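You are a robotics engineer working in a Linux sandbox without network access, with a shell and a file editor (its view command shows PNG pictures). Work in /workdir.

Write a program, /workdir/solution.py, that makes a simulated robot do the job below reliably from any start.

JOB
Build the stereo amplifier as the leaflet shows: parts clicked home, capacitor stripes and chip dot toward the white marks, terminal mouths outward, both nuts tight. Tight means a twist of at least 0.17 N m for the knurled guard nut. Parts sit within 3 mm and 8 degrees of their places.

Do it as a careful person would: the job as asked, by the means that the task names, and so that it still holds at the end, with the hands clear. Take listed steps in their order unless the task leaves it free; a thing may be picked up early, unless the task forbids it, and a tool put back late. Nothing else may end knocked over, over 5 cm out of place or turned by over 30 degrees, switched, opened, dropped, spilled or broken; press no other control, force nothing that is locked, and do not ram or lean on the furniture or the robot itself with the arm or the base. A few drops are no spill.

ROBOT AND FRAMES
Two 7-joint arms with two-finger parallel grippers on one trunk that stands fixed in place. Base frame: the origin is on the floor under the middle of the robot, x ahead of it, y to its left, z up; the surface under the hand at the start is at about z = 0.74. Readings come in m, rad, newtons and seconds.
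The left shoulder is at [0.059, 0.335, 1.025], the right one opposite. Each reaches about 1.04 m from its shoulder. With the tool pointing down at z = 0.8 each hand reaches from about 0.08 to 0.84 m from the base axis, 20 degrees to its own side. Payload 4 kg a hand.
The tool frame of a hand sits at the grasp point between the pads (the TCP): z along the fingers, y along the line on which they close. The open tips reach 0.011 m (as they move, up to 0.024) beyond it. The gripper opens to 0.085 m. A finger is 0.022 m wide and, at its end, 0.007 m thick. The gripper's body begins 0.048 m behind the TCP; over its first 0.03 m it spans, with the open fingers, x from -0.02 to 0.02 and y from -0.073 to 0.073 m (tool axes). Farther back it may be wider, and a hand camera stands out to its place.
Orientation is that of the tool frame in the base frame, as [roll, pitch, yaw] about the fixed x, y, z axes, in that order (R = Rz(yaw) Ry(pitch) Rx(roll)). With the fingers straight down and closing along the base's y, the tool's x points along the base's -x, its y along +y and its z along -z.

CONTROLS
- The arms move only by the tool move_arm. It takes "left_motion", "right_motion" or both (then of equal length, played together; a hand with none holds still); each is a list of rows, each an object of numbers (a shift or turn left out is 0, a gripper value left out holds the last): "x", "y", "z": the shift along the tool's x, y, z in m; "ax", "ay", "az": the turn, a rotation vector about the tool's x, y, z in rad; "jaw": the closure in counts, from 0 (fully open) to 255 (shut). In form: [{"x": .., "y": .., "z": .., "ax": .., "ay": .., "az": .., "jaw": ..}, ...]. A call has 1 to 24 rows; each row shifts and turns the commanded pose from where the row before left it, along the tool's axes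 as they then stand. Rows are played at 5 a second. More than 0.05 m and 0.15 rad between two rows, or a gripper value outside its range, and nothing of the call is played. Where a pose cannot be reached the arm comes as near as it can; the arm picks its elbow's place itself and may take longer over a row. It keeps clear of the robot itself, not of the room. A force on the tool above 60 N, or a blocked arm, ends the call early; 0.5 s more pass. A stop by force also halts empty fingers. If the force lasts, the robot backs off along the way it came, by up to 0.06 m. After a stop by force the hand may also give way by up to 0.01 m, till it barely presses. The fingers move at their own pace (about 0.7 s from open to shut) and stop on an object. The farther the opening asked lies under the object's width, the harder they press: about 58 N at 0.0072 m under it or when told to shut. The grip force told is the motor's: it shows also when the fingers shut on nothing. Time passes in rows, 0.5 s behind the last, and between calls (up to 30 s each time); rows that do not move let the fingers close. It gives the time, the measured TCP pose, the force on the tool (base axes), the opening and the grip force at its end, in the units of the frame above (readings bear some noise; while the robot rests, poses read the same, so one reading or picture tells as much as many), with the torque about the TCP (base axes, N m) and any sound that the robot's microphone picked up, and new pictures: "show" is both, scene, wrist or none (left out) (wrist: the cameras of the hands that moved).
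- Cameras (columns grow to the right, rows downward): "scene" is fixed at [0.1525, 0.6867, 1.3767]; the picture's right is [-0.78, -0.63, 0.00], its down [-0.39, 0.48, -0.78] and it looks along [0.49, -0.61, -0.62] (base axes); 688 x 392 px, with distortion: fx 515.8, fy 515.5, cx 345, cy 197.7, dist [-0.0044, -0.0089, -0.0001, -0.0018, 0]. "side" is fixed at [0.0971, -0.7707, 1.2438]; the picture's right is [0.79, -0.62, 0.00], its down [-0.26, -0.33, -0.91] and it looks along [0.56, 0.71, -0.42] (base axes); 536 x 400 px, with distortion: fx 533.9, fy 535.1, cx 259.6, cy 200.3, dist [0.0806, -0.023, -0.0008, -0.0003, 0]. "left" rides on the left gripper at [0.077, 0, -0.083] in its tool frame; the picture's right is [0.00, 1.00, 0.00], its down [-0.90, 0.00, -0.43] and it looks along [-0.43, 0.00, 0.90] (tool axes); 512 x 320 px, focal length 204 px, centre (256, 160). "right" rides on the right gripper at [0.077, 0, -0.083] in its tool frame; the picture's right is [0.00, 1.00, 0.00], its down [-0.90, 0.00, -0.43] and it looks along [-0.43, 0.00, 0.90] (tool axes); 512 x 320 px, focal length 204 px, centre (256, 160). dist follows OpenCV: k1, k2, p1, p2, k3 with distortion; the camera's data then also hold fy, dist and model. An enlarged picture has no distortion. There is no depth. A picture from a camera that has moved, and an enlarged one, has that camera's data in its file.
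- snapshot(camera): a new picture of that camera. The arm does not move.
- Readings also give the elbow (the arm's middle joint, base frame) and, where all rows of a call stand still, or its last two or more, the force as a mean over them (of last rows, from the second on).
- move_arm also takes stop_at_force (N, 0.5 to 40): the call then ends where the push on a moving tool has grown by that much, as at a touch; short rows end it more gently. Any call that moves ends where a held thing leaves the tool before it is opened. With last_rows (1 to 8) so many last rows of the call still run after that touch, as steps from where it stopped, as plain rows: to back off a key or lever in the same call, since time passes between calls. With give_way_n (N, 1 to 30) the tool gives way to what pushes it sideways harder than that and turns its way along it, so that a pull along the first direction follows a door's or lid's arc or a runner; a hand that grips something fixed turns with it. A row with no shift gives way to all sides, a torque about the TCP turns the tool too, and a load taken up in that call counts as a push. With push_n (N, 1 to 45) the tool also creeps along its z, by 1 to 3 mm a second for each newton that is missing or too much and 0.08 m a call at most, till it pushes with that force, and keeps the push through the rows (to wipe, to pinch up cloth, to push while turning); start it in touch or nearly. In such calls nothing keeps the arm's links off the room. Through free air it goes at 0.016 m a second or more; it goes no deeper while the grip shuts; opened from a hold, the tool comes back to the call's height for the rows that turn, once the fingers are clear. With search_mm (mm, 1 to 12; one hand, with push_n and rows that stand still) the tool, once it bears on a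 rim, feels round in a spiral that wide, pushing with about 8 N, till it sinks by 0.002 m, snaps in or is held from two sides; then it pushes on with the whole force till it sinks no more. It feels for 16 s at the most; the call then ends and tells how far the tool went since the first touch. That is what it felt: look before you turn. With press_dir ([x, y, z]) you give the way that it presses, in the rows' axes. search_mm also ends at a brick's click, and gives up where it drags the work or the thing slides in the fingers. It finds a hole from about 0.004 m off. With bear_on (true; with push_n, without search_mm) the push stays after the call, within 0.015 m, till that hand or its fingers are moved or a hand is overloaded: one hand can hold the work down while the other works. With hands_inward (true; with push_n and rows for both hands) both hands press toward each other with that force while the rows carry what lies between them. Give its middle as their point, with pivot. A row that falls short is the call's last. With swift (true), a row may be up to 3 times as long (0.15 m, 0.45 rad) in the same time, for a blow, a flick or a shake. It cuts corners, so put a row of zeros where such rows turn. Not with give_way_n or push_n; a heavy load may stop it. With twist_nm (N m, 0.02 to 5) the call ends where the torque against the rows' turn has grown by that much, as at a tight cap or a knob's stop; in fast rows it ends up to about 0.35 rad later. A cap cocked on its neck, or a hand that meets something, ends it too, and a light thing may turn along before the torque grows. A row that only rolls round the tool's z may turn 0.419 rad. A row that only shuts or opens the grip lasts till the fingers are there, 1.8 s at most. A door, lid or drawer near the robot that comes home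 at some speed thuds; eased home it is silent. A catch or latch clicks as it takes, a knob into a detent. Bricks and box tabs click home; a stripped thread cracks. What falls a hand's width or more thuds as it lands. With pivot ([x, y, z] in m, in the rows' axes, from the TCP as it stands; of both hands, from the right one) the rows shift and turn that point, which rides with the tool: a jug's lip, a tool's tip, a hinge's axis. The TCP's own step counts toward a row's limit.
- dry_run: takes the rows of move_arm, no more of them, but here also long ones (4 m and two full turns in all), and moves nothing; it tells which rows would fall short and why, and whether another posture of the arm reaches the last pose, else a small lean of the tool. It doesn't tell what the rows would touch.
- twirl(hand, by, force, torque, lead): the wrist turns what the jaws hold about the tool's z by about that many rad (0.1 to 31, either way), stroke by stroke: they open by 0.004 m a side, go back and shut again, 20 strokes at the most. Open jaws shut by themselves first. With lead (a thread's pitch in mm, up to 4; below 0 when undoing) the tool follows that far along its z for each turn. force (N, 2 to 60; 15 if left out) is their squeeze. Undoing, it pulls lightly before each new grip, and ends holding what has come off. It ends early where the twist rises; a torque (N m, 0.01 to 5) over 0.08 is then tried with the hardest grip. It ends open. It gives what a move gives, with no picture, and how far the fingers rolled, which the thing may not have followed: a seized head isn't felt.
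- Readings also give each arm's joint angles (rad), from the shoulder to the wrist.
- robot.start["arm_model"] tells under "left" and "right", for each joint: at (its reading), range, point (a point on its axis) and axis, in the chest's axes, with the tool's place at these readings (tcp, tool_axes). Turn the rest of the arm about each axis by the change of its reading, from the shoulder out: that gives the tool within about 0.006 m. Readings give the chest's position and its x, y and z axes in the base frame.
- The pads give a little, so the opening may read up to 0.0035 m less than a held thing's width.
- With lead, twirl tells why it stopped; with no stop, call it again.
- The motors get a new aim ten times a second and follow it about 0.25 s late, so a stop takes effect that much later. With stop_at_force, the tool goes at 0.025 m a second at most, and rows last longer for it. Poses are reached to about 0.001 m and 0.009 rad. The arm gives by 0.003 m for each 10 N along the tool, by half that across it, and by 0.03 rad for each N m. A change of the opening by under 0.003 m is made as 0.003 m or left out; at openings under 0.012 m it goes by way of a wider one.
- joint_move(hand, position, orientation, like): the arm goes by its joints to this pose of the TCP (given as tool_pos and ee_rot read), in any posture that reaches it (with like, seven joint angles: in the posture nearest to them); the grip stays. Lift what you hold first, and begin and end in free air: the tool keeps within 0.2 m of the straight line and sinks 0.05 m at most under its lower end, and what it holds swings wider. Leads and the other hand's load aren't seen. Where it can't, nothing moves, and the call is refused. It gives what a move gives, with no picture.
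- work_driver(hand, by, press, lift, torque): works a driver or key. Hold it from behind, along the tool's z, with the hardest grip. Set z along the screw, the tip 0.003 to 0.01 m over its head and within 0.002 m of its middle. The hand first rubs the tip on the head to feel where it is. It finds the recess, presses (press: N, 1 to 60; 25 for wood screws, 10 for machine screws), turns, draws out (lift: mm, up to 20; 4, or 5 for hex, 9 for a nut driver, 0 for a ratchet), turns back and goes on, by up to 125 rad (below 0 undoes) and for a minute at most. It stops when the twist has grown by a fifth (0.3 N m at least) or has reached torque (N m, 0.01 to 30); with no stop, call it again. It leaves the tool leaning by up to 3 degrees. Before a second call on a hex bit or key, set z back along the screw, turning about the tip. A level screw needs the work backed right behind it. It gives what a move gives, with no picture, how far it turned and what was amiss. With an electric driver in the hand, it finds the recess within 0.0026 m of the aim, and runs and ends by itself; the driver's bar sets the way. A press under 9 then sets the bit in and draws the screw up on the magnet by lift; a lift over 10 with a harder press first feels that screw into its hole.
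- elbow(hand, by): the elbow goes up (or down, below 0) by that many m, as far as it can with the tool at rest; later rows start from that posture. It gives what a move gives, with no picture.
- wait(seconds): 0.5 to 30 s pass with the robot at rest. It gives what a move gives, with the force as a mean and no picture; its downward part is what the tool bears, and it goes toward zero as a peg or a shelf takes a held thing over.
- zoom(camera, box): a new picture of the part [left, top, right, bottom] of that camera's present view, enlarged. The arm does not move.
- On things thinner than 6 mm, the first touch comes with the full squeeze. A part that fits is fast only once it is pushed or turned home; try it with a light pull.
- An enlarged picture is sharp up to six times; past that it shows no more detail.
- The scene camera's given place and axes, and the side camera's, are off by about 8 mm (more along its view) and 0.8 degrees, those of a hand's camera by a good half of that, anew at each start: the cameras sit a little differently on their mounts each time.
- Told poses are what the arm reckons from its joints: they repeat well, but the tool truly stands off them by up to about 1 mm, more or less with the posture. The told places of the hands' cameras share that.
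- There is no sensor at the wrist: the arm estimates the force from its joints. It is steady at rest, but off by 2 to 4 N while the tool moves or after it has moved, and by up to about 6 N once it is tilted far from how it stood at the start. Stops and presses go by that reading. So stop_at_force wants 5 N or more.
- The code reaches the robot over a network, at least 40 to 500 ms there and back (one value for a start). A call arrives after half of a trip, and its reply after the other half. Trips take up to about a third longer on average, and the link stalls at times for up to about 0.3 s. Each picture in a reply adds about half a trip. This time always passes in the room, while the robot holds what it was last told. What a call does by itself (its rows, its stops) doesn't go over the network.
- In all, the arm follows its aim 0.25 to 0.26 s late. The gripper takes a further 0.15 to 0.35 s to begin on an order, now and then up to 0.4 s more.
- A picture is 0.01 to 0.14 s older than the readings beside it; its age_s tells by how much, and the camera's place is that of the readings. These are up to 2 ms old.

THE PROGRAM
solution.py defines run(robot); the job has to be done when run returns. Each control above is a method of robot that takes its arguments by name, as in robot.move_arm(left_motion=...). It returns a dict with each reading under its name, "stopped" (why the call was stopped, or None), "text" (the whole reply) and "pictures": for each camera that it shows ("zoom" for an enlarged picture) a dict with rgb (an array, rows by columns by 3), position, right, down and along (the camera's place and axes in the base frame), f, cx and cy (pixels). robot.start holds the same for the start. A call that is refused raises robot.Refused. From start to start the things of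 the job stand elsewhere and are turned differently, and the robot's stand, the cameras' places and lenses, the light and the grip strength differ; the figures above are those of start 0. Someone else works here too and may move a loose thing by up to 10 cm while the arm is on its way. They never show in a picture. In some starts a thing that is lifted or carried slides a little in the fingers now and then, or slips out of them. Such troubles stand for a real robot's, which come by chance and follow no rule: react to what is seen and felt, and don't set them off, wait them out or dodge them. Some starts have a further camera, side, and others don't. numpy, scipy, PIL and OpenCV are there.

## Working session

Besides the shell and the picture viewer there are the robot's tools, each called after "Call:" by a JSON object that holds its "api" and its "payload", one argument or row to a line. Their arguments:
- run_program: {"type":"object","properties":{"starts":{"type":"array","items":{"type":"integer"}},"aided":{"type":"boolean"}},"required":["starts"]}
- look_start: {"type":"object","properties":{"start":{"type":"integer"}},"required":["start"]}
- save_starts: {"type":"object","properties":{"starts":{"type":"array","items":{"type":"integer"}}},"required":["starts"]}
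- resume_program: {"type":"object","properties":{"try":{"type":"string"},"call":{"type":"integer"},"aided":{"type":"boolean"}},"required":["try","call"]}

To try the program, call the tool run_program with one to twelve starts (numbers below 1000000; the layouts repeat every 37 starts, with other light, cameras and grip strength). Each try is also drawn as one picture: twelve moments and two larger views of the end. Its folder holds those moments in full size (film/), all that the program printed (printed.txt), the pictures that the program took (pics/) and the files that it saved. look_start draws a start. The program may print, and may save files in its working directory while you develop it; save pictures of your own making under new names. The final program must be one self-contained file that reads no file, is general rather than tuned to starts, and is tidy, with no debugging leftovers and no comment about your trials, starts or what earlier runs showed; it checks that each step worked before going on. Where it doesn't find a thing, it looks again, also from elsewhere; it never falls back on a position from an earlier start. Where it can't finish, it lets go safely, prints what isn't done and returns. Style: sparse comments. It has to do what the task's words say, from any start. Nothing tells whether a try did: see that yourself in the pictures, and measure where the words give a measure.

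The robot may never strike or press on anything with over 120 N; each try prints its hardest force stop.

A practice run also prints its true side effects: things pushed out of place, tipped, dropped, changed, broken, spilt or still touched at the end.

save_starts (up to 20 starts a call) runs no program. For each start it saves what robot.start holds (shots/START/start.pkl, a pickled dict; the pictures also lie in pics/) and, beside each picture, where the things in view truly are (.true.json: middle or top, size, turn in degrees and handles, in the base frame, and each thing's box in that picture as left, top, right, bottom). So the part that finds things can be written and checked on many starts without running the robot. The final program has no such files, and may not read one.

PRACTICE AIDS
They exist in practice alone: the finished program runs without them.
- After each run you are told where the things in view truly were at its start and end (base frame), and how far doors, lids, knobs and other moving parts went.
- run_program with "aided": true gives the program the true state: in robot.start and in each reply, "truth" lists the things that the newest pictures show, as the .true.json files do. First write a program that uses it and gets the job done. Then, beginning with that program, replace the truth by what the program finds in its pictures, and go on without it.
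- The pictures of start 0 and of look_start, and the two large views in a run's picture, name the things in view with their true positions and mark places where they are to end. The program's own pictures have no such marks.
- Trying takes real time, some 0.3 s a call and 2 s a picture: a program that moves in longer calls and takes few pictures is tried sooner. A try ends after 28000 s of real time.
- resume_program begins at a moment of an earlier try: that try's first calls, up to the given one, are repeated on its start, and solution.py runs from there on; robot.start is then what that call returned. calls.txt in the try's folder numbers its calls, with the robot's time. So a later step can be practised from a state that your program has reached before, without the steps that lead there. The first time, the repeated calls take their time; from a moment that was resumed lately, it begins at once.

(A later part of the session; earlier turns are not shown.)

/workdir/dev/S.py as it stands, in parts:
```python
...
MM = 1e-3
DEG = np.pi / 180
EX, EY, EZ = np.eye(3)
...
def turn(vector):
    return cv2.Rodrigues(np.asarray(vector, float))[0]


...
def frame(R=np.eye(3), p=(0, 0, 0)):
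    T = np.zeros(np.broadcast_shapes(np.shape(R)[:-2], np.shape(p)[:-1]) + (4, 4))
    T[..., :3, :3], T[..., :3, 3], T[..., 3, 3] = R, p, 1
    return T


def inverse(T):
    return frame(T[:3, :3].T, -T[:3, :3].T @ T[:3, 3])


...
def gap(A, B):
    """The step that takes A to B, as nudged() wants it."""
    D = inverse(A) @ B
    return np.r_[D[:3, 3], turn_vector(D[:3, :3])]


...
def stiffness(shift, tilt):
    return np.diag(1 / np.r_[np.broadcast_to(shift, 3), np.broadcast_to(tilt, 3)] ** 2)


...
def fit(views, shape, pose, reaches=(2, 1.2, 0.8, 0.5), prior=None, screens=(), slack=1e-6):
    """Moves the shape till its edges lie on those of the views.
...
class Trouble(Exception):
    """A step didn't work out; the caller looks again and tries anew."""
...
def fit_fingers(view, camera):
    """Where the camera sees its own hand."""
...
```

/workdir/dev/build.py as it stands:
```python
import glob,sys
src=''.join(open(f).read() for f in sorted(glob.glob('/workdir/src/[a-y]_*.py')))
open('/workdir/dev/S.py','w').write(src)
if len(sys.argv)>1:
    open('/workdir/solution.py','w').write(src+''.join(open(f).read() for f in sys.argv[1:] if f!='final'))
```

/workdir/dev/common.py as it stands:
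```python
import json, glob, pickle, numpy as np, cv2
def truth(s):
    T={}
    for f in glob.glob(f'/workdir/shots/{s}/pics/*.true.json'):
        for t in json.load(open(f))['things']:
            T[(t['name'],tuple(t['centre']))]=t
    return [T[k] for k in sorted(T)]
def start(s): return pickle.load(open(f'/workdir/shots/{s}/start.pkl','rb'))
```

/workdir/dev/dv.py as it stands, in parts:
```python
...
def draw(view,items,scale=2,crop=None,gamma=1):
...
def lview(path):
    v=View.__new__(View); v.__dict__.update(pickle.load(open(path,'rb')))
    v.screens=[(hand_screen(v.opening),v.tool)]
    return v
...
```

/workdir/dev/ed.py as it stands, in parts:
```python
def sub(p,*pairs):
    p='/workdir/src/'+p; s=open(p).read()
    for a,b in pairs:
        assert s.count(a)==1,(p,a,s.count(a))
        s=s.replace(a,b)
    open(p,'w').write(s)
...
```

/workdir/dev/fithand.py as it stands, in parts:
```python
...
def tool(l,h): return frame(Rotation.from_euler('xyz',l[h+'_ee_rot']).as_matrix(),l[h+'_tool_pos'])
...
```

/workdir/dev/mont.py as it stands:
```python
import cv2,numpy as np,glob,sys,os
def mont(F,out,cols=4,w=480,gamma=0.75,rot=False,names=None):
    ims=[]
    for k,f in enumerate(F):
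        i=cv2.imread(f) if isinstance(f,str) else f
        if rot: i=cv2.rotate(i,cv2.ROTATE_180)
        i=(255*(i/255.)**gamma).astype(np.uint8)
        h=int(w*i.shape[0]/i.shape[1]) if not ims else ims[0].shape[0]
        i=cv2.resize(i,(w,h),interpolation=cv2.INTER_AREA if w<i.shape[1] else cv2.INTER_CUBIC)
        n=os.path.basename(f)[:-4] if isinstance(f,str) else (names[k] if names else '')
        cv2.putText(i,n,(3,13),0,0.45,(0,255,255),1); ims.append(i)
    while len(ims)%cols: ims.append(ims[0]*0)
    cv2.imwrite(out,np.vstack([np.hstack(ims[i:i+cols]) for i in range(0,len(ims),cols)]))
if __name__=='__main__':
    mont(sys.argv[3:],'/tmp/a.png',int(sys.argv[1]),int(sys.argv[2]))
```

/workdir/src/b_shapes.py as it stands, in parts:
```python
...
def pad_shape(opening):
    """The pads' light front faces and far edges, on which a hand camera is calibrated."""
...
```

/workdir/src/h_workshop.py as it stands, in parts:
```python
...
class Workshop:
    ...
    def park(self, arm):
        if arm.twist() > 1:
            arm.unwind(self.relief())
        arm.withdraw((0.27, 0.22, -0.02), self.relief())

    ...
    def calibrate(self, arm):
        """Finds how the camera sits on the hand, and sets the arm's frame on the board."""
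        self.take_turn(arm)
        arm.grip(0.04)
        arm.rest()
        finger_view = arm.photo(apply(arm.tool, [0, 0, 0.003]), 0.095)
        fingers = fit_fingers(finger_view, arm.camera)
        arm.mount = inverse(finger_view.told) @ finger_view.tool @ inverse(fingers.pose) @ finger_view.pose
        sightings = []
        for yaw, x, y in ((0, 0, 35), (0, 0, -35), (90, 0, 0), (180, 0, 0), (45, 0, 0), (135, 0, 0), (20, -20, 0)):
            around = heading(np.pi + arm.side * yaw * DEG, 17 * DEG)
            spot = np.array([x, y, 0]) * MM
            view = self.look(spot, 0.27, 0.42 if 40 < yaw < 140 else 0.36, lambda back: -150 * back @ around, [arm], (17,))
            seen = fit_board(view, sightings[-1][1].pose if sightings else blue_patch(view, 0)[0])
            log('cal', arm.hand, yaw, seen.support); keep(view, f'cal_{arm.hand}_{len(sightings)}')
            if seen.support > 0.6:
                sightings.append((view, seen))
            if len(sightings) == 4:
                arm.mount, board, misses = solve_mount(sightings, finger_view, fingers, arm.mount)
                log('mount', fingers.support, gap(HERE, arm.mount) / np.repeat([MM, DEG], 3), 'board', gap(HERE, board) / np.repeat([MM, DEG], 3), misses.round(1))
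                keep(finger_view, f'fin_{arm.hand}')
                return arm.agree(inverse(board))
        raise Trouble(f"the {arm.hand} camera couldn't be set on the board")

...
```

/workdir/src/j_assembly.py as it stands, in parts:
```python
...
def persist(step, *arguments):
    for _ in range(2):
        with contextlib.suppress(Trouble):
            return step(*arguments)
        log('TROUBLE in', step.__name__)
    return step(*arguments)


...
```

```bash
cd /workdir; grep -n "def fit_fingers" -A22 src/*.py | cut -d- -f3- | cut -c1-200; grep -n "def solve_mount" -A32 src/*.py | cut -d- -f3- | cut -c1-200; grep -n "^def finger_shape\|^def fingers\|^def hand_screen" -A14 src/b_shapes.py | cut -c1-200; cd dev; cat > q.py <<'E'
from dv import *
from mont import mont
T=[]
for r,h in (('021_start54','left'),('021_start54','right'),('021_start52','left')):
    v=lview(f'/workdir/runs/{r}/fin_{h}.pkl'); T.append(v.rgb[...,::-1])
mont(T,'/tmp/a.png',3,460,1)
E
python3 q.py
```

```text
src/f_survey.py:49:def fit_fingers(view, camera):
    """Where the camera sees its own hand."""
    pads, view.screens = pad_shape(view.opening), []
    starts = [view.tool @ frame(p=camera[:3, :3] @ shift * MM)
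              for shift in itertools.product((-8, -4, 0, 4, 8), (-8, -4, 0, 4, 8), (-10, 0, 10))]
    best = max((fit([view], pads, T, (3, 2, 1), (T, stiffness(1, 0.002))) for T in starts), key=lambda f: f.support)
    return fit([view], pads, best.pose, (1, 0.6, 0.5), (best.pose, stiffness(1, 0.004)))


def solve_mount(sightings, finger_view, fingers, mount):
    """The camera's true place on its hand, and the board's pose, that explain all sightings."""
    def misses(x):
        X, board = nudged(mount, x[:6]), nudged(sightings[0][1].pose, x[6:])
        rows = [gap(board, view.told @ X @ inverse(view.pose) @ seen.pose) / np.repeat([0.5 * MM, 0.002], 3)
                for view, seen in sightings]
        hand = finger_view.told @ X @ inverse(finger_view.pose) @ fingers.pose
        rows.append(gap(finger_view.tool, hand) / np.repeat([0.15 * MM, 0.01], 3))
        return np.concatenate(rows + [board[:2, 2] / 0.002])

    solved = least_squares(misses, np.zeros(12), x_scale=1e-3, loss="soft_l1")
    return nudged(mount, solved.x[:6]), nudged(sightings[0][1].pose, solved.x[6:]), solved.fun


src/f_survey.py:58:def solve_mount(sightings, finger_view, fingers, mount):
    """The camera's true place on its hand, and the board's pose, that explain all sightings."""
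    def misses(x):
        X, board = nudged(mount, x[:6]), nudged(sightings[0][1].pose, x[6:])
        rows = [gap(board, view.told @ X @ inverse(view.pose) @ seen.pose) / np.repeat([0.5 * MM, 0.002], 3)
                for view, seen in sightings]
        hand = finger_view.told @ X @ inverse(finger_view.pose) @ fingers.pose
        rows.append(gap(finger_view.tool, hand) / np.repeat([0.15 * MM, 0.01], 3))
        return np.concatenate(rows + [board[:2, 2] / 0.002])

    solved = least_squares(misses, np.zeros(12), x_scale=1e-3, loss="soft_l1")
    return nudged(mount, solved.x[:6]), nudged(sightings[0][1].pose, solved.x[6:]), solved.fun


def fit_plate(views):
    """The guard plate from two views, however it lies."""
    (low, other_low), (high, other_high) = ([orange_patch(view, level)[0] for view in views] for level in (0, 0.05))
    apart, rate = (low - other_low)[:2, 3], (high - other_high - low + other_low)[:2, 3]
    guess = orange_patch(views[0], np.clip(-0.05 * apart @ rate / (rate @ rate + 1e-9), TABLE, 0.05))[0]
    fits = []
    for along, pitch, roll in itertools.product((0, -10, 10), (0, -7, 7), (0, -15, 15)):
        start = guess @ frame(turn(np.array([pitch, roll, 0]) * DEG), np.array([0, along, -3]) * MM)
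        fits.append(fit(views, PLATE.shape, start, (6, 4, 2.5, 1.5, 1, 0.7), slack=0.3 * MM))
        if fits[-1].support > 0.75:
            break
    return max(fits, key=lambda f: f.support)


def fit_leaflet(views):
    starts = [frame(p=[x, y, TABLE + 0.002]) for x in (0.198, 0.21) for y in np.arange(0.001, 0.1, 0.015)]
    fits = [fit(views, LEAFLET, T, (10, 6, 4, 3), (T, stiffness([0.01, 0.01, 1e-4], [1e-4, 0.001, 0.01]))) for T in starts]
    return max(fits, key=lambda f: f.support)

41:def hand_screen(opening):
42-    """What of the hand can get before its own camera."""
43-    shape = Shape()
44-    for low, high in list(zip(*hand_boxes(opening)))[:5]:
45-        (x, y, _), (width, depth, _) = (low + high) / 2 / MM, (high - low) / MM
46-        for side in (1, -1):
47-            shape.prism(oblong(width, depth, x, side * y), low[2] / MM, high[2] / MM, "black", traced="")
48-    return shape
49-
50-
51-def pad_shape(opening):
52-    """The pads' light front faces and far edges, on which a hand camera is calibrated."""
53-    shape, t, h = Shape(), tip_depth(opening) / MM, opening / 2 / MM
54-    for side in (1, -1):
55-        shape.mark(oblong(5.05, 34, side * (h + 4.0), t - 20.2), 0, 11, "grey")Traceback (most recent call last):
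  File "/workdir/dev/q.py", line 5, in <module>
    v=lview(f'/workdir/runs/{r}/fin_{h}.pkl'); T.append(v.rgb[...,::-1])
  File "/workdir/dev/dv.py", line 44, in lview
    v=View.__new__(View); v.__dict__.update(pickle.load(open(path,'rb')))
                                                        ~~~~^^^^^^^^^^^
FileNotFoundError: [Errno 2] No such file or directory: '/workdir/runs/021_start54/fin_left.pkl'
```

View /tmp/a.png

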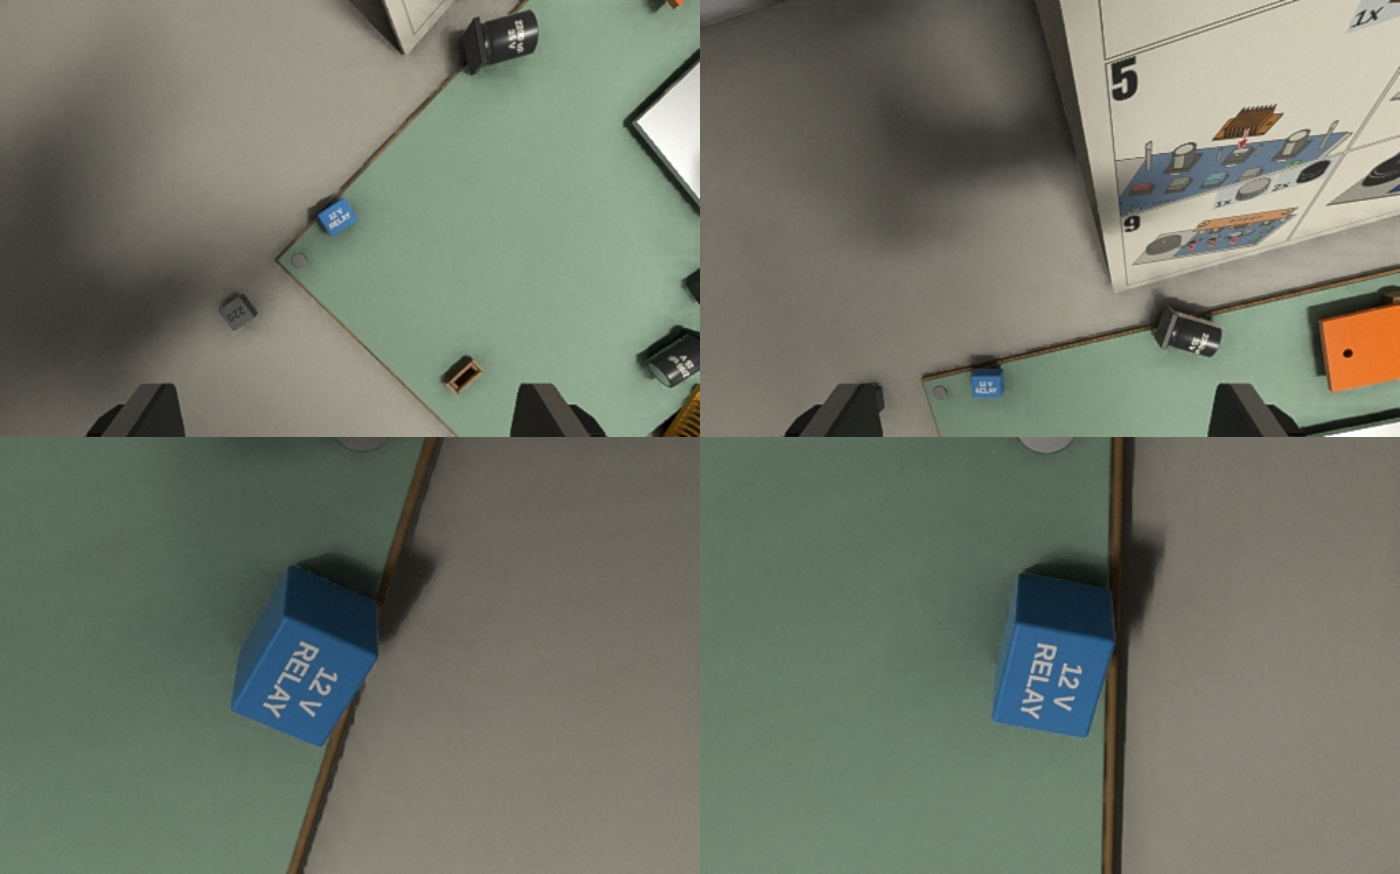

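```bash
cd /workdir; sed -n 51,62p src/b_shapes.py; cd dev; cat > q.py <<'E'
from dv import *
from mont import mont
import time
T=[]
for r,h in (('021_start54','left'),('021_start54','right'),('021_start52','left')):
    v=lview(f'/workdir/runs/{r}/fin_{h}_001.pkl'); v.pose=v.told
    t=time.time(); cam=inverse(v.tool)@v.told
    f=fit_fingers(v,cam); print(f.support,gap(v.tool,f.pose)*1e3,time.time()-t,v.rgb.shape)
    T.append(draw(v,[(pad_shape(v.opening),f.pose)],1))
mont(T,'/tmp/a.png',2,680,1)
E
python3 q.py
```

```text
def pad_shape(opening):
    """The pads' light front faces and far edges, on which a hand camera is calibrated."""
    shape, t, h = Shape(), tip_depth(opening) / MM, opening / 2 / MM
    for side in (1, -1):
        shape.mark(oblong(5.05, 34, side * (h + 4.0), t - 20.2), 0, 11, "grey")
        shape.lines.append((*np.array([[-11, side * h, t - 5], [-11, side * h, t - 36]]) * MM, EX, EX, False))
    shape.corners.append(np.zeros((1, 3)))
    return shape.finish(1.0)


# ---------------------------------------------------------------- the kit, in mm from the middle of the board's face

0.7333389875360157 [ 5.27427986 -1.97765935 -9.21778266  2.90718701  2.57423365  1.67148726] 0.4817821979522705 (320, 512, 3)
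0.9607979457446889 [ 5.80911191 -0.04542122 -1.4040143   5.18184933 -5.85708436  3.93200556] 0.4786562919616699 (320, 512, 3)
0.9657043308009458 [ 3.70479238  0.76203238  1.45146215 -2.72916449 -5.09791632 -0.38110581] 0.48703885078430176 (320, 512, 3)
```

View /tmp/a.png

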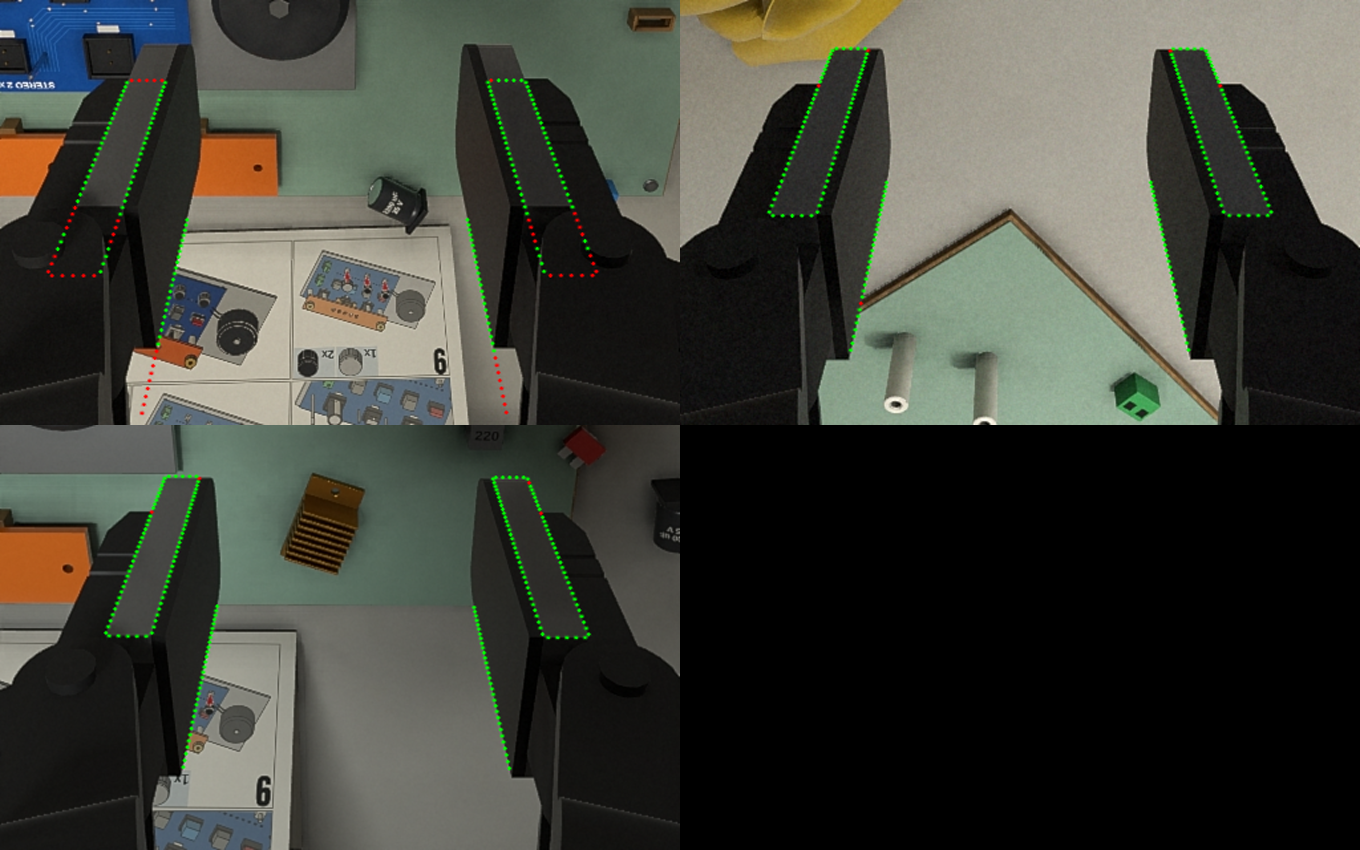

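```bash
cd /workdir/dev; cat > e1.py <<'E'
from ed import *
sub('f_survey.py',('''    best = max((fit([view], pads, T, (3, 2, 1), (T, stiffness(1, 0.002))) for T in starts), key=lambda f: f.support)
    return fit''','''    for _ in range(2):
        best = max((fit([view], pads, T, (3, 2, 1), (T, stiffness(1, 0.002))) for T in starts), key=lambda f: f.support)
        starts = [best.pose @ frame(p=EZ * along * MM) for along in range(-16, 17, 2)]
    return fit'''))
sub('h_workshop.py',('''        fingers = fit_fingers(finger_view, arm.camera)
''','''        fingers = fit_fingers(finger_view, arm.camera)
        if fingers.support < 0.86:
            self.park(arm)
            raise Trouble(f"the {arm.hand} camera doesn't make out its fingers")
'''))
E
cat ed.py; python3 e1.py; python3 build.py; cat > q.py <<'E'
from dv import *
import glob
rng=np.random.default_rng(0); R=[]
for p in sorted(glob.glob('/workdir/runs/0[12]*/fin_*_001.pkl'))[-100:]:
    v=lview(p); v.pose=v.told; cam=inverse(v.tool)@v.told
    f=fit_fingers(v,cam); true=v.tool@inverse(f.pose)@v.pose
    out=[f.support]
    for k in range(2):
        v.pose=true@frame(turn(rng.normal(size=3)*.45*DEG),rng.normal(size=3)*[4,4,6]*MM)
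        g=fit_fingers(v,cam); e=gap(true,v.tool@inverse(g.pose)@v.pose)[:3]*1e3
        out+=[g.support,np.abs(e).max()]
    R.append(out)
    if min(out[0],out[1],out[3])<.92 or max(out[2],out[4])>.7 or '54' in p: print(p[14:],np.round(out,2))
R=np.array(R); print(len(R),R.min(0),R.max(0))
E
timeout 550 python3 q.py
```

```text
def sub(p,*pairs):
    p='/workdir/src/'+p; s=open(p).read()
    for a,b in pairs:
        assert s.count(a)==1,(p,a,s.count(a))
        s=s.replace(a,b)
    open(p,'w').write(s)
def span(p,a,b,new):
    p='/workdir/src/'+p; s=open(p).read(); i=s.index(a); j=s.index(b,i); open(p,'w').write(s[:i]+new+s[j:])
018_start1/fin_left_001.pkl [0.94 0.95 1.   0.93 0.28]
018_start2/fin_left_001.pkl [0.94 0.94 1.1  0.94 0.87]
018_start3/fin_left_001.pkl [ 0.97  0.56 13.18  0.97  0.02]
018_start6/fin_right_001.pkl [0.95 0.56 5.42 0.95 0.26]
021_start42/fin_right_001.pkl [0.96 0.96 0.14 0.97 0.79]
021_start47/fin_left_001.pkl [ 0.96  0.58 14.58  0.96  0.11]
021_start54/fin_left_001.pkl [0.98 0.98 0.04 0.98 0.06]
021_start54/fin_right_001.pkl [0.96 0.96 0.29 0.96 0.04]
100 [0.92993535 0.55813728 0.01756593 0.92056372 0.00988138] [ 0.98726194  0.98829751 14.58419135  0.9882513   0.87470679]
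```

```bash
cd /workdir/dev; cat > e1.py <<'E'
from ed import *
sub('f_survey.py',('itertools.product((-8, -4, 0, 4, 8), (-8, -4, 0, 4, 8), (-10, 0, 10))','itertools.product(range(-12, 13, 3), range(-12, 13, 3), range(-16, 17, 8))'))
E
python3 e1.py; python3 build.py; sed -i 's/\[-100:\]/[-100:-40]/' q.py; timeout 570 python3 q.py
```

```text
018_start1/fin_left_001.pkl [0.94 0.95 1.   0.93 0.28]
018_start2/fin_left_001.pkl [0.94 0.94 1.09 0.94 0.87]
018_start6/fin_right_001.pkl [0.95 0.55 4.87 0.95 0.26]
60 [0.92988839 0.55013547 0.02339988 0.92063303 0.0092671 ] [0.98243092 0.98265711 4.87473504 0.98208901 0.8714498 ]
```

```bash
cd /workdir; for s in 39 41 42 43 44 46 47 48 49 51 52; do echo "== $s"; grep -h -E "TROUBLE|DOUBTS|SLIP|DRAG" runs/021_start$s/log.txt | cut -c1-130 | sed 's/TROUBLE //' ; done
```

```text
== 39
[1162] Gone the choke isn't where it was [ 18.3 462.8  49.5]
[3140] DOUBTS []
== 41
[576] Trouble the fuse sits askew [ 23.6 109.1  93.1]
[1133] Gone the fingers didn't close on the choke as they should [-146.9  398.8    3.3]
[2912] DOUBTS []
== 42
[1286] OutOfReach the left hand didn't get where it should [-149.4   32.8   88.5]
[1371] Blocked the left hand didn't get where it should [-175.3   24.2   93.1]
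[3430] DOUBTS []
== 43
[374] DRAG relay [301.9 322.2 -21.1] [-35.   60.6   0. ]
[400] Gone the relay has been drawn out [282.9 333.5   8.7]
[419] DRAG relay [296.1 325.4 -21. ] [-35.   60.6   0. ]
[442] Gone the relay has been drawn out [244.1 390.   -6.3]
[482] SLIP left [261.3 352.9 145.1] 5.60 15.60 heard: thud | stops so far: 1, the hardest at 60 N | stopped in row 5 (left hand): 
[482] Gone the part slipped out [261.3 352.9 145.1]
[1233] SLIP left [ -5.8 181.6  74.8] 8.10 16.80 stops so far: 1, the hardest at 60 N | stopped in row 10 (left hand): the held thi
[1233] Gone the part slipped out [ -5.8 181.6  74.8]
[3295] DOUBTS []
== 44
[758] Gone the fingers didn't close on the fuse as they should [-133.2  102.    -0.8]
[965] Shifted the board isn't where it was [-2.2 77.3 49.9]
[1195] Trouble the fuse sits askew [ 30.6 110.7  92.4]
[3559] DOUBTS []
== 46
[599] Gone the fuse isn't to be seen in its place [-0.1 50.3 92.2]
[653] Gone the fingers didn't close on the fuse as they should [17.9 91.5 29.9]
[687] DRAG fuse [ 15.6 101.6   3. ] [70.  0.  0.]
[692] DRAG fuse [ 15.6 101.6   3. ] [60.6 35.   0. ]
[693] DRAG fuse [ 15.6 101.6   3. ] [34.6 20.   0. ]
[697] DRAG fuse [ 15.6 101.6   3. ] [ 10.4 -38.6   0. ]
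[732] Gone the fuse has been drawn out [23.4 57.2 31.2]
[809] Gone the fuse isn't where it was [-221.8   65.4   45.8]
[2986] DOUBTS []
== 47
[734] SLIP right [  -3.1 -155.2   53.1] 10.40 20.00 stopped in row 2 (right hand): the held thing left the tool; the commanded pos
[734] Gone the part slipped out [  -3.1 -155.2   53.1]
[1110] Gone the capacitor isn't where it was [161.  398.   58.1]
[1187] SLIP right [-184.6   74.9   41.2] 12.40 22.00 stopped in row 2 (right hand): the held thing left the tool; the commanded po
[1187] Gone the part slipped out [-184.6   74.9   41.2]
[1501] SLIP left [227.4 281.2 183.7] 20.40 30.00 heard: thud | stopped in row 7 (left hand): the held thing left the tool; the com
[1501] Gone the part slipped out [227.4 281.2 183.7]
[3153] DOUBTS []
== 48
[797] Trouble the terminal sits askew [ 29.6 -71.9  93.2]
[834] Gone the fingers didn't close on the terminal as they should [  1.6 -94.   38.6]
[1734] SLIP left [  -3.9 -109.   103.1] 12.10 22.00 stopped in row 5 (left hand): the held thing left the tool; the commanded pose
[1734] Gone the part slipped out [  -3.9 -109.   103.1]
[3043] DOUBTS []
== 49
[2714] DOUBTS []
== 51
[1123] Gone the capacitor isn't where it was [-88.4 458.8  49.5]
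[2738] DOUBTS []
== 52
[973] SLIP right [-125.3   79.2   72.4] 10.60 20.10 stopped in row 13 (right hand): the held thing left the tool; the commanded po
[973] Gone the part slipped out [-125.3   79.2   72.4]
[1228] Gone the terminal isn't to be seen in its place [  30.9 -106.8   94.1]
[1835] OutOfReach the right hand didn't get where it should [ 29.1   1.7 114.7]
[2336] SLIP right [  95.8 -103.2  102. ] 12.20 21.70 stopped in row 6 (right hand): the held thing left the tool; the commanded po
[2336] Gone the part slipped out [  95.8 -103.2  102. ]
[2372] SLIP right [  90.9 -117.    52.9] 11.80 20.50 stopped in row 2 (right hand): the held thing left the tool; the commanded po
[2372] Gone the part slipped out [  90.9 -117.    52.9]
[3957] DOUBTS []
```

```bash
cd /workdir; grep -n -E "^\[(3[6-9][0-9]|4[0-9][0-9])\]" runs/021_start43/log.txt | grep -v -E " sv | exam " | cut -c1-330; echo; grep -E "FOLLOW" runs/021_start*/log.txt | cut -c1-420
```

```text
63:[372] CKPT p0 time 363.30 cpu 34.63 MB 207
64:[374] DRAG relay [301.9 322.2 -21.1] [-35.   60.6   0. ]
65:[393]    feel 7.56 [ 1.  -1.7 -0.3] True
66:[395]    feel 7.26 [-0.1 -1.4 -0.7] True
67:[398]   push 6 {} [283.3 333.2   9.7] F [ 0.6 -1.5 -1.8] stops so far: 1, the hardest at 60 N | stopped in row 6 (left hand): the force on the tool passed its limit at 60 N (the readings are from after the stop); the commanded pose is now the measured one
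68:[400]   push 2 {} [282.9 333.5   8.7] F [-0.8 -2.1  1.1] stops so far: 1, the hardest at 60 N
69:[400] TROUBLE Gone the relay has been drawn out [282.9 333.5   8.7]
70:[403] search ['relay'] [ 0.3  0.3 -0. ]
74:[419] DRAG relay [296.1 325.4 -21. ] [-35.   60.6   0. ]
75:[431]    feel 7.54 [ 0.4 -1.2 -0.8] True
76:[432]    feel 7.24 [ 0.1 -2.1 -1. ] True
77:[440]   push 6 {} [244.8 390.4  -4.1] F [ 0.5 -2.7 -1.7] stops so far: 1, the hardest at 60 N
78:[442]   push 2 {} [244.1 390.   -6.3] F [-0.4 -2.2  1. ] stops so far: 1, the hardest at 60 N
79:[442] TROUBLE Gone the relay has been drawn out [244.1 390.   -6.3]
80:[445] search ['relay'] [ 0.3  0.3 -0. ]
84:[462] == PLAN relay left 40 40 4.52 True [279.8 353.7 -21.7] [0. 1. 2.]
85:[468] sight sight_001 0.92 66.11 [-0.2 -0.   0.1] [ 0. -0.  0.]
86:[468]   doubles [ 66.7 -31.  -30.8 -30.5]
87:[471]    feel 0.44 [ 0.3 -0.2 -1.6] False
88:[471] down 5.28 [ 0.8 -0.4  0.4] [ 0.3 -0.2 -1.6]
89:[476] grip 15.60 15.50 [ 0.9 -0.9 -1.2] [ 0.1 -0.6  0.2] 41.00
90:[480] hand hand_001 0.98 0.98 0 [-0.2 -0.3 -0.3] -0.08 15.60
91:[482] HEARD left heard: thud | stops so far: 1, the hardest at 60 N | stopped in row 5 (left hand): the held thing left the tool; the commanded pose is now the measured one
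92:[482] SLIP left [261.3 352.9 145.1] 5.60 15.60 heard: thud | stops so far: 1, the hardest at 60 N | stopped in row 5 (left hand): the held thing left the tool; the commanded pose is now the measured one
93:[482] TROUBLE Gone the part slipped out [261.3 352.9 145.1]
94:[482] search ['relay'] [0.3 0.4 0.1]

runs/021_start42/log.txt:[1283] FOLLOW [-86.7 -24.1  28.2  80.2  23.3 737.9] [-2.5 -0.8 -0.3] [ 1.5  2.1  2.5  1.9 -1.3  1.9 -3.1] left hand out of reach, approached as far as the arm can: row 2 (row 2: the arm would meet the robot's body; short by 0.003 m and 0.035 rad)
runs/021_start42/log.txt:[1370] FOLLOW [ -24.4   14.6  -52.4  -54.1   95.4 -377.1] [ 1.9 -4.  -0.8] [-0.3  2.1 -2.6  2.1  1.5  2.   3.1] the left upper arm leant on something, up to 21 N | stops so far: 1 | stopped in row 1 (left hand): the arm was blocked; the commanded pose is now the measured one
runs/021_start52/log.txt:[1834] FOLLOW [-99.   17.4 -19.3 101.1 -44.4 520.3] [-0.4 -0.6  0. ] [-0.4  1.7 -2.1  1.5  1.6  1.5  3.1] right hand out of reach, approached as far as the arm can: row 11 (row 11: joint 7 at its end (1 is at the shoulder); short by 0.014 m and 0.087 rad)
```

```bash
cd /workdir; grep -E "^\[(12[3-9][0-9]|13[0-9][0-9])\]" runs/021_start42/log.txt | grep -v -E " sv | exam |feel|doubles" | cut -c1-250; echo; grep -h -E "^\[(179|18[0-5])[0-9]\]" runs/021_start52/log.txt | grep -v -E " sv | exam |feel|doubles" | cut -c1-250; grep -c FOLLOW runs/0{18,19,20}*/log.txt | grep -v ":0"; grep -h "leant" runs/0*/log.txt | cut -c1-250
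```

```text
[1232] CKPT p7 time 978.80 cpu 71.01 MB 241
[1236] == PLAN capacitor left 40 -50 3.84 False [ 83.6 265.8  -9.8] [-200.  -10.  -28.]
[1249] sight sight_010 0.81 106.17 [-0.6 -0.7  0.1] [-0.   0.   0.3]
[1259] down 2.32 [ 0.2  0.4 -1.3] [-3.  -3.2  1.1]
[1261] ground 1.05 [-3.6 -1.9  7.6]
[1270] grip 22.00 22.00 [-2.5 -2.7  1.4] [ 0.2  0.5 -0.2] 65.30
[1273] hand hand_019 0.82 0.82 0 [ 0.4 -0.1  0.3] -0.18 22.00
[1283] FOLLOW [-86.7 -24.1  28.2  80.2  23.3 737.9] [-2.5 -0.8 -0.3] [ 1.5  2.1  2.5  1.9 -1.3  1.9 -3.1] left hand out of reach, approached as far as the arm can: row 2 (row 2: the arm would meet the robot's body; short by 0.003 m and 0.035 rad)
[1286] TROUBLE OutOfReach the left hand didn't get where it should [-149.4   32.8   88.5]
[1297] hand hand_020 0.80 0.80 0 [0.  0.1 0. ] 0.00 22.00
[1306] put [-0.2  0.6  0.9] [-1.4 -3.7  1.7]
[1314] == PLAN capacitor left 40 -50 3.95 False [ 83.5 266.4  -7.5] [-200.  -10.  -28.]
[1314] UNWIND left [ 0.9  1.8  2.   2.  -1.9  1.4  0.5] -1.99
[1327] unwound [-0.6  0.2 -0.8  1.7  0.1  1.3  1.4] 0.19 0.35
[1334] sight sight_011 0.77 99.37 [-0.9  0.5  0. ] [ 0.1 -0.4  0.1]
[1339] down 2.32 [-0.3 -0.4 -2.4] [-3.5 -3.1  5.8]
[1341] ground -0.09 [-3.4 -3.   5.7]
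[1350] grip 22.00 22.00 [-1.9 -2.5 -0.4] [-0.1 -0.3  0.6] 64.60
[1353] hand hand_021 0.81 0.81 0 [0.7 0.2 0.4] -0.22 22.00
[1370] FOLLOW [ -24.4   14.6  -52.4  -54.1   95.4 -377.1] [ 1.9 -4.  -0.8] [-0.3  2.1 -2.6  2.1  1.5  2.   3.1] the left upper arm leant on something, up to 21 N | stops so far: 1 | stopped in row 1 (left hand): the arm was blocked; the commanded pos
[1371] TROUBLE Blocked the left hand didn't get where it should [-175.3   24.2   93.1]
[1392] hand hand_022 0.79 0.79 0 [0. 0. 0.] 0.05 22.00

[1792]   push 2 {} [47.9 48.7 42.3] F [-1.4  0.2  7.7] 
[1792] pushed True [-0.8  1.6 -0.5]
[1795] CKPT p8 time 1429.80 cpu 100.65 MB 240
[1795] == PLAN capacitor right 60 -30 4.15 True [-72.5 497.9 -16.1] [ 48. -61.   2.]
[1796] SHORT right 21 1.73 -0.20 [ 0.4  0.9  0.3  1.3 -0.9  1.1 -1.3] right hand would fall short: row 21 (row 11: joint 7 at its end (1 is at the shoulder); short by 0.012 m and 0.105 rad; another posture of the arm reaches the last pose)
[1797] SHORT right 20 1.39 -0.20 [ 0.4  0.9  0.3  1.3 -0.9  1.1 -1.3] right hand would fall short: row 20 (row 10: joint 7 at its end (1 is at the shoulder); short by 0.044 m and 0.227 rad; another posture of the arm reaches the last pose)
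[1797] SHORT right 21 1.32 -0.20 [ 0.4  0.9  0.3  1.3 -0.9  1.1 -1.3] right hand would fall short: row 21 (row 12: joint 7 at its end (1 is at the shoulder); short by 0.059 m and 0.209 rad; another posture of the arm reaches the last pose)
[1805] sight sight_015 0.84 112.00 [ 1.3  0.8 -0.1] [-0.2 -0.1  0.1]
[1811] down 1.18 [ 0.7  0.5 -0.7] [-1.2 -2.1  4.1]
[1812] ground 0.45 [-1.  -2.2  4. ]
[1815] grip 22.00 22.00 [-0.4 -1.1  0.1] [ 0.2 -0.3 -0.3] 54.30
[1820] hand hand_029 0.75 0.75 0 [-1.8 -0.   0. ] 0.36 22.00
[1834] FOLLOW [-99.   17.4 -19.3 101.1 -44.4 520.3] [-0.4 -0.6  0. ] [-0.4  1.7 -2.1  1.5  1.6  1.5  3.1] right hand out of reach, approached as far as the arm can: row 11 (row 11: joint 7 at its end (1 is at the shoulder); short by 0.014 m and 0.087
[1835] TROUBLE OutOfReach the right hand didn't get where it should [ 29.1   1.7 114.7]
[1851] hand hand_030 0.77 0.77 0 [-0.1  0.1 -0. ] 0.11 22.00
[1856] put [-1.4  0.7 -0.5] [ 0.5 -1.8  2.8]
[1859] == PLAN capacitor right -40 50 4.77 True [-73.8 498.8 -16.9] [ 48. -61.   2.]
runs/018_start2/log.txt:2
runs/018_start5/log.txt:2
runs/019_start15/log.txt:1
runs/019_start16/log.txt:1
runs/019_start31/log.txt:2
runs/020_start13/log.txt:1
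runs/020_start5/log.txt:2
[1475] FOLLOW [ -24.4   14.8  -53.7  -54.4   90.1 -365.2] [ 1.8 -0.8  0.1] [-0.4  2.1 -2.6  2.1  1.4  2.   3.1] the left upper arm leant on something, up to 19 N | stops so far: 1 | stopped in row 1 (left hand): the arm was blocked; the commanded pos
[1457] FOLLOW [ -25.1   15.5  -53.5  -57.4   87.5 -359.1] [ 0.5 -1.1  0.3] [-0.3  2.1 -2.6  2.1  1.5  1.9  3.1] left hand out of reach, approached as far as the arm can: row 2 (row 2: joint 2, 6, 7 at its end (1 is at the shoulder); short by 0.007 m 
[1370] FOLLOW [ -24.4   14.6  -52.4  -54.1   95.4 -377.1] [ 1.9 -4.  -0.8] [-0.3  2.1 -2.6  2.1  1.5  2.   3.1] the left upper arm leant on something, up to 21 N | stops so far: 1 | stopped in row 1 (left hand): the arm was blocked; the commanded pos
```

```bash
cd /workdir/dev; cat rl.py | head -30; grep -h FOLLOW ../runs/0{18,19,20}*/log.txt | cut -c1-260; cat mock.py | head -70
```

```text
"""rl.py RUN CKPT x0 x1 y0 y1: mosaic and relief"""
from dv import *
from mont import mont
import sys
np.set_printoptions(precision=1,suppress=True,linewidth=200)
def world(run,ck):
    d=pickle.load(open(f'/workdir/runs/{run}/{ck}.ck','rb')); w=Assembly.__new__(Assembly); w.arms=[]
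    for s in d['arms']:
        a=Arm.__new__(Arm); a.__dict__.update(s); w.arms.append(a)
    w.active=w.arms[HANDS.index(d['active'])]; w.leaflet=d['leaflet']; w.board=d['board']; w.bench=bare_bench(w.leaflet); w.wary=False
    w.cleared=np.zeros(Relief.SIZE,np.uint8); w.clutter=np.unpackbits(d['clutter'])[:Relief.SIZE.prod()].reshape(Relief.SIZE); w.note_clutter(NOTHING); w.things=[]; w.shunned=[]
    for s in d['things']:
        t=Thing(None); t.__dict__.update(s); t.kind=[k for k in KIT if k.name==s['kind']][0]; w.things.append(t)
    return w
if __name__=='__main__':
    run,ck=sys.argv[1:3]; x0,x1,y0,y1=map(float,sys.argv[3:7]); w=world(run,ck); s=600/(y1-y0)
    vs=[lview(f) for f in sorted(glob.glob(f'/workdir/runs/{run}/sv_*.pkl'))][:int(sys.argv[7]) if len(sys.argv)>7 else 16]
    im=mosaic(vs,x0,x1,y0,y1,MAT,s).copy(); j,i=np.meshgrid(np.arange(im.shape[1]),np.arange(im.shape[0])); X=np.stack([x1-(i+.5)/s,y1-(j+.5)/s],-1)
    mont([im,cv2.applyColorMap(np.clip((w.relief().height(X)-TABLE)*2000,0,255).astype(np.uint8),cv2.COLORMAP_JET)],'/tmp/a.png',2,600,.8)
[3907] FOLLOW [  0.2   1.9 -11.4 -11.3  -3.   -6.7] [-1.7 -2.  20.6] [ 0.4  0.8 -0.4  1.4  0.3  0.9  0.7] 
[3930] FOLLOW [-0.4 -2.  11.8  7.  -1.  -2. ] [-0.5  0.3 -0.8] [ 0.4  0.8 -0.4  1.4  0.3  1.   0.8] 
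[1379] FOLLOW [-87.3 -23.8  26.6  79.2  27.8 730.1] [-0.9  0.7  1.4] [ 1.5  2.1  2.5  1.9 -1.3  2.  -3.1] left hand out of reach, approached as far as the arm can: row 3 (row 3: joint 7 at its end (1 is at the shoulder); short by 0.013 m and 0.122 rad)
[1475] FOLLOW [ -24.4   14.8  -53.7  -54.4   90.1 -365.2] [ 1.8 -0.8  0.1] [-0.4  2.1 -2.6  2.1  1.4  2.   3.1] the left upper arm leant on something, up to 19 N | stops so far: 1 | stopped in row 1 (left hand): the arm was blocked; the commanded pose is now t
[1195] FOLLOW [-97.4  16.3 -17.1  93.9 -51.  507.3] [0.1 1.8 0.3] [-0.3  1.7 -2.1  1.5  1.6  1.6  3.1] right hand out of reach, approached as far as the arm can: row 11 (row 11: joint 7 at its end (1 is at the shoulder); short by 0.013 m and 0.087 rad)
[804] FOLLOW [ -6.9   7.4  -7.  -25.6  67.7  -3.3] [ -6.9 -12.9  19.9] [0.9 1.5 0.8 0.3 0.  1.9 1. ] 
[1016] FOLLOW [-125.5  -43.4    0.9  279.2 -175.7 1290.5] [-1.9 -0.1 -2.2] [ 1.   1.6  2.2  1.2 -1.5  1.7 -3.1] left hand out of reach, approached as far as the arm can: row 7 (row 7: joint 7 at its end (1 is at the shoulder); short by 0.007 m and 0.087 rad)
[1092] FOLLOW [-124.2  -43.7    0.9  277.7 -175.6 1292.4] [-0.9  0.7 -1.1] [ 1.   1.7  2.2  1.2 -1.5  1.7 -3.1] left hand out of reach, approached as far as the arm can: row 7 (row 7: joint 7 at its end (1 is at the shoulder); short by 0.007 m and 0.087 rad)
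[553] FOLLOW [  21.9  -40.7   29.9  132.1  -33.6 -834.8] [0.1 1.2 0.2] [-0.5  1.2 -2.2  1.8 -2.  -2.   3.1] left hand out of reach, approached as far as the arm can: row 16 (row 16: joint 6, 7 at its end (1 is at the shoulder); short by 0.008 m and 0.122 rad)
[1378] FOLLOW [-88.8 -19.9  29.1  82.9  26.  733.1] [-0.9  0.6  0.3] [ 1.5  2.1  2.6  1.9 -1.3  2.  -3.1] left hand out of reach, approached as far as the arm can: row 3 (row 3: joint 7 at its end (1 is at the shoulder); short by 0.013 m and 0.122 rad) | stops
[1457] FOLLOW [ -25.1   15.5  -53.5  -57.4   87.5 -359.1] [ 0.5 -1.1  0.3] [-0.3  2.1 -2.6  2.1  1.5  1.9  3.1] left hand out of reach, approached as far as the arm can: row 2 (row 2: joint 2, 6, 7 at its end (1 is at the shoulder); short by 0.007 m and 0.105 
"""Offline kinematic stand-in, only for catching logic errors."""
import sys, importlib.util, os
from common import *
from scipy.spatial.transform import Rotation as Ro
spec=importlib.util.spec_from_file_location('sol','/workdir/solution.py'); S=importlib.util.module_from_spec(spec); sys.modules['sol']=S; spec.loader.exec_module(S)
globals().update({k:v for k,v in vars(S).items() if not k.startswith('__') and k not in('start','truth','run')})
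COL={'blue':(70,140,200),'lettered blue':(120,165,205),'red':(205,55,50),'black':(45,45,47),'grey':(120,122,122),'lettered grey':(100,102,102),'white':(225,220,205),'pale':(170,170,160),
 'green':(80,175,95),'silver':(160,160,160),'gold':(200,150,50),'orange':(215,105,40),'hole':(30,30,30),'mat':(135,170,140),'pcb':(20,70,160),'table':(160,155,145),'pad':(150,150,150)}
NAME={'sleeve':'sleeve','sink':'heat sink','plate':'guard plate','chip':'chip','relay':'relay','fuse':'fuse','capacitor':'capacitor','choke':'choke','block':'terminal','knob':'tone knob','nut':'nut'}
class Mock:
    class Refused(Exception): pass
    def __init__(self,s):
        self.rng=np.random.default_rng(s); st=start(s); self.st=st; self.calls=0; self.pics=0; self.t=0
        T=truth(s); c=[t for t in T if 'chassis' in t['name']][0]['centre']; self.B=frame(p=[c[0],c[1]-.046,.768])
        self.parts=[]; self.leaf=frame(p=[.204,.046+self.rng.uniform(-.03,.03),TABLE+.002]); bench=bare_bench(self.leaf)
        for t in T:
            n=NAME.get(t['name'].split()[-1])
            if not n: continue
            if 'volume' in t['name']: n='volume knob'
            tilt=t['tilt']*DEG; R=turn(EY*tilt) if n=='fuse' else turn(-EX*tilt)
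            if n=='capacitor': R=R@spin(self.rng.integers(2)*np.pi)
            R=spin((t['yaw']+90)*DEG)@R
            p=np.array(t['centre'])-self.B[:3,3]-R@SHAPES[n].middle
            if any(q[0]==n and np.linalg.norm(q[1][:3,3]-p)<.005 for q in self.parts): continue
            self.parts.append([n,frame(R,p)])
        for n,k in (('nut',2),('tone knob',2),('volume knob',1),('sleeve',2),('terminal',2),('choke',2),('capacitor',2),('relay',1),('chip',1),('fuse',1),('heat sink',1)):
            while sum(q[0]==n for q in self.parts)<k:
                p=np.array([self.rng.uniform(-.2,.25),self.rng.uniform(-.4,-.15),0]); z=bench.height(p,16)
                if z<-.019 and abs(z-bench.height(p+[.016,.016,0]))+abs(z-bench.height(p-[.016,.016,0]))<1e-4 and all(np.linalg.norm(q[1][:2,3]-p[:2])>.05 for q in self.parts):
                    p[2]=z; self.parts.append([n,frame(p=p)])
        self.T={h:frame(Ro.from_euler('xyz',st[h+'_ee_rot']).as_matrix(),st[h+'_tool_pos']) for h in HANDS}
        self.w={h:.0853 for h in HANDS}; self.held={h:None for h in HANDS}
        self.start=dict(st); self.model={h:Arm(self,h) for h in HANDS}
        self.X={h:nudged(HERE,np.r_[self.rng.normal(0,2e-3,3),self.rng.normal(0,.004,3)]) for h in HANDS}
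    def reply(self,stopped=None,text=''):
        r={'stopped':stopped,'text':text,'pictures':{},'time_s':self.t}; self.calls+=1
        for h in HANDS:
            a=self.model[h]; T=self.T[h]; d,b,roll=a.posture(T)
            _,f,up,out,sn=a.elbow_circle(T[:3,3]-a.WRIST*T[:3,2])
            r.update({h+'_tool_pos':T[:3,3].tolist(),h+'_ee_rot':Ro.from_matrix(T[:3,:3]).as_euler('xyz').tolist(),h+'_gripper_width':self.w[h],h+'_force':[0,0,0],h+'_ft_torque':[0,0,0],h+'_grasp_force':0,
              h+'_joint angles':[0,0,0,0,0,b,roll],h+'_elbow':a.shoulder+a.UPPER*(f+sn*(np.cos(.45)*up+np.sin(.45)*out))})
        return r
    def step(self,T,row): return nudged(T,np.array([row.get(k,0) for k in('x','y','z','ax','ay','az')],float))
    def ok(self,h,A,B):
        a=self.model[h]; d,b,r=a.posture(B); return .33<d<.733 and b<2.08 and abs(r)<3.05 and (abs(r-a.posture(A)[2])<2.5)
    def dry_run(self,**kw):
        for h in HANDS:
            T=self.T[h]
            for row in kw.get(h+'_motion',[]):
                N=self.step(T,row)
                if not self.ok(h,T,N): return {'text':'would fall short'}
                T=N
        return {'text':'every row is in reach'}
    def move_arm(self,**kw):
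        for h in HANDS:
            rows=kw.get(h+'_motion',[]); assert len(rows)<=24
            for row in rows:
                v=np.array([row.get(k,0) for k in('x','y','z','ax','ay','az')])
                assert np.linalg.norm(v[:3])<=.05 and np.linalg.norm(v[3:])<=.15,row
                N=self.step(self.T[h],row); self.t+=.2
                if not self.ok(h,self.T[h],N): return self.reply(None,'out of reach')
                stop=self.advance(h,N,kw)
                if stop: return self.reply(stop,stop)
                if 'jaw' in row: self.jaw(h,np.interp(row['jaw'],[0,100,170,200,230,255],[.0853,.0525,.0285,.0184,.0088,0]))
            if rows and 'push_n' in kw: return self.push(h,kw)
        self.t+=.5
        return self.reply()
    def advance(self,h,N,kw): self.T[h]=N
    def jaw(self,h,w): self.w[h]=w
    def wait(self,seconds): self.t+=seconds; return self.reply()
```

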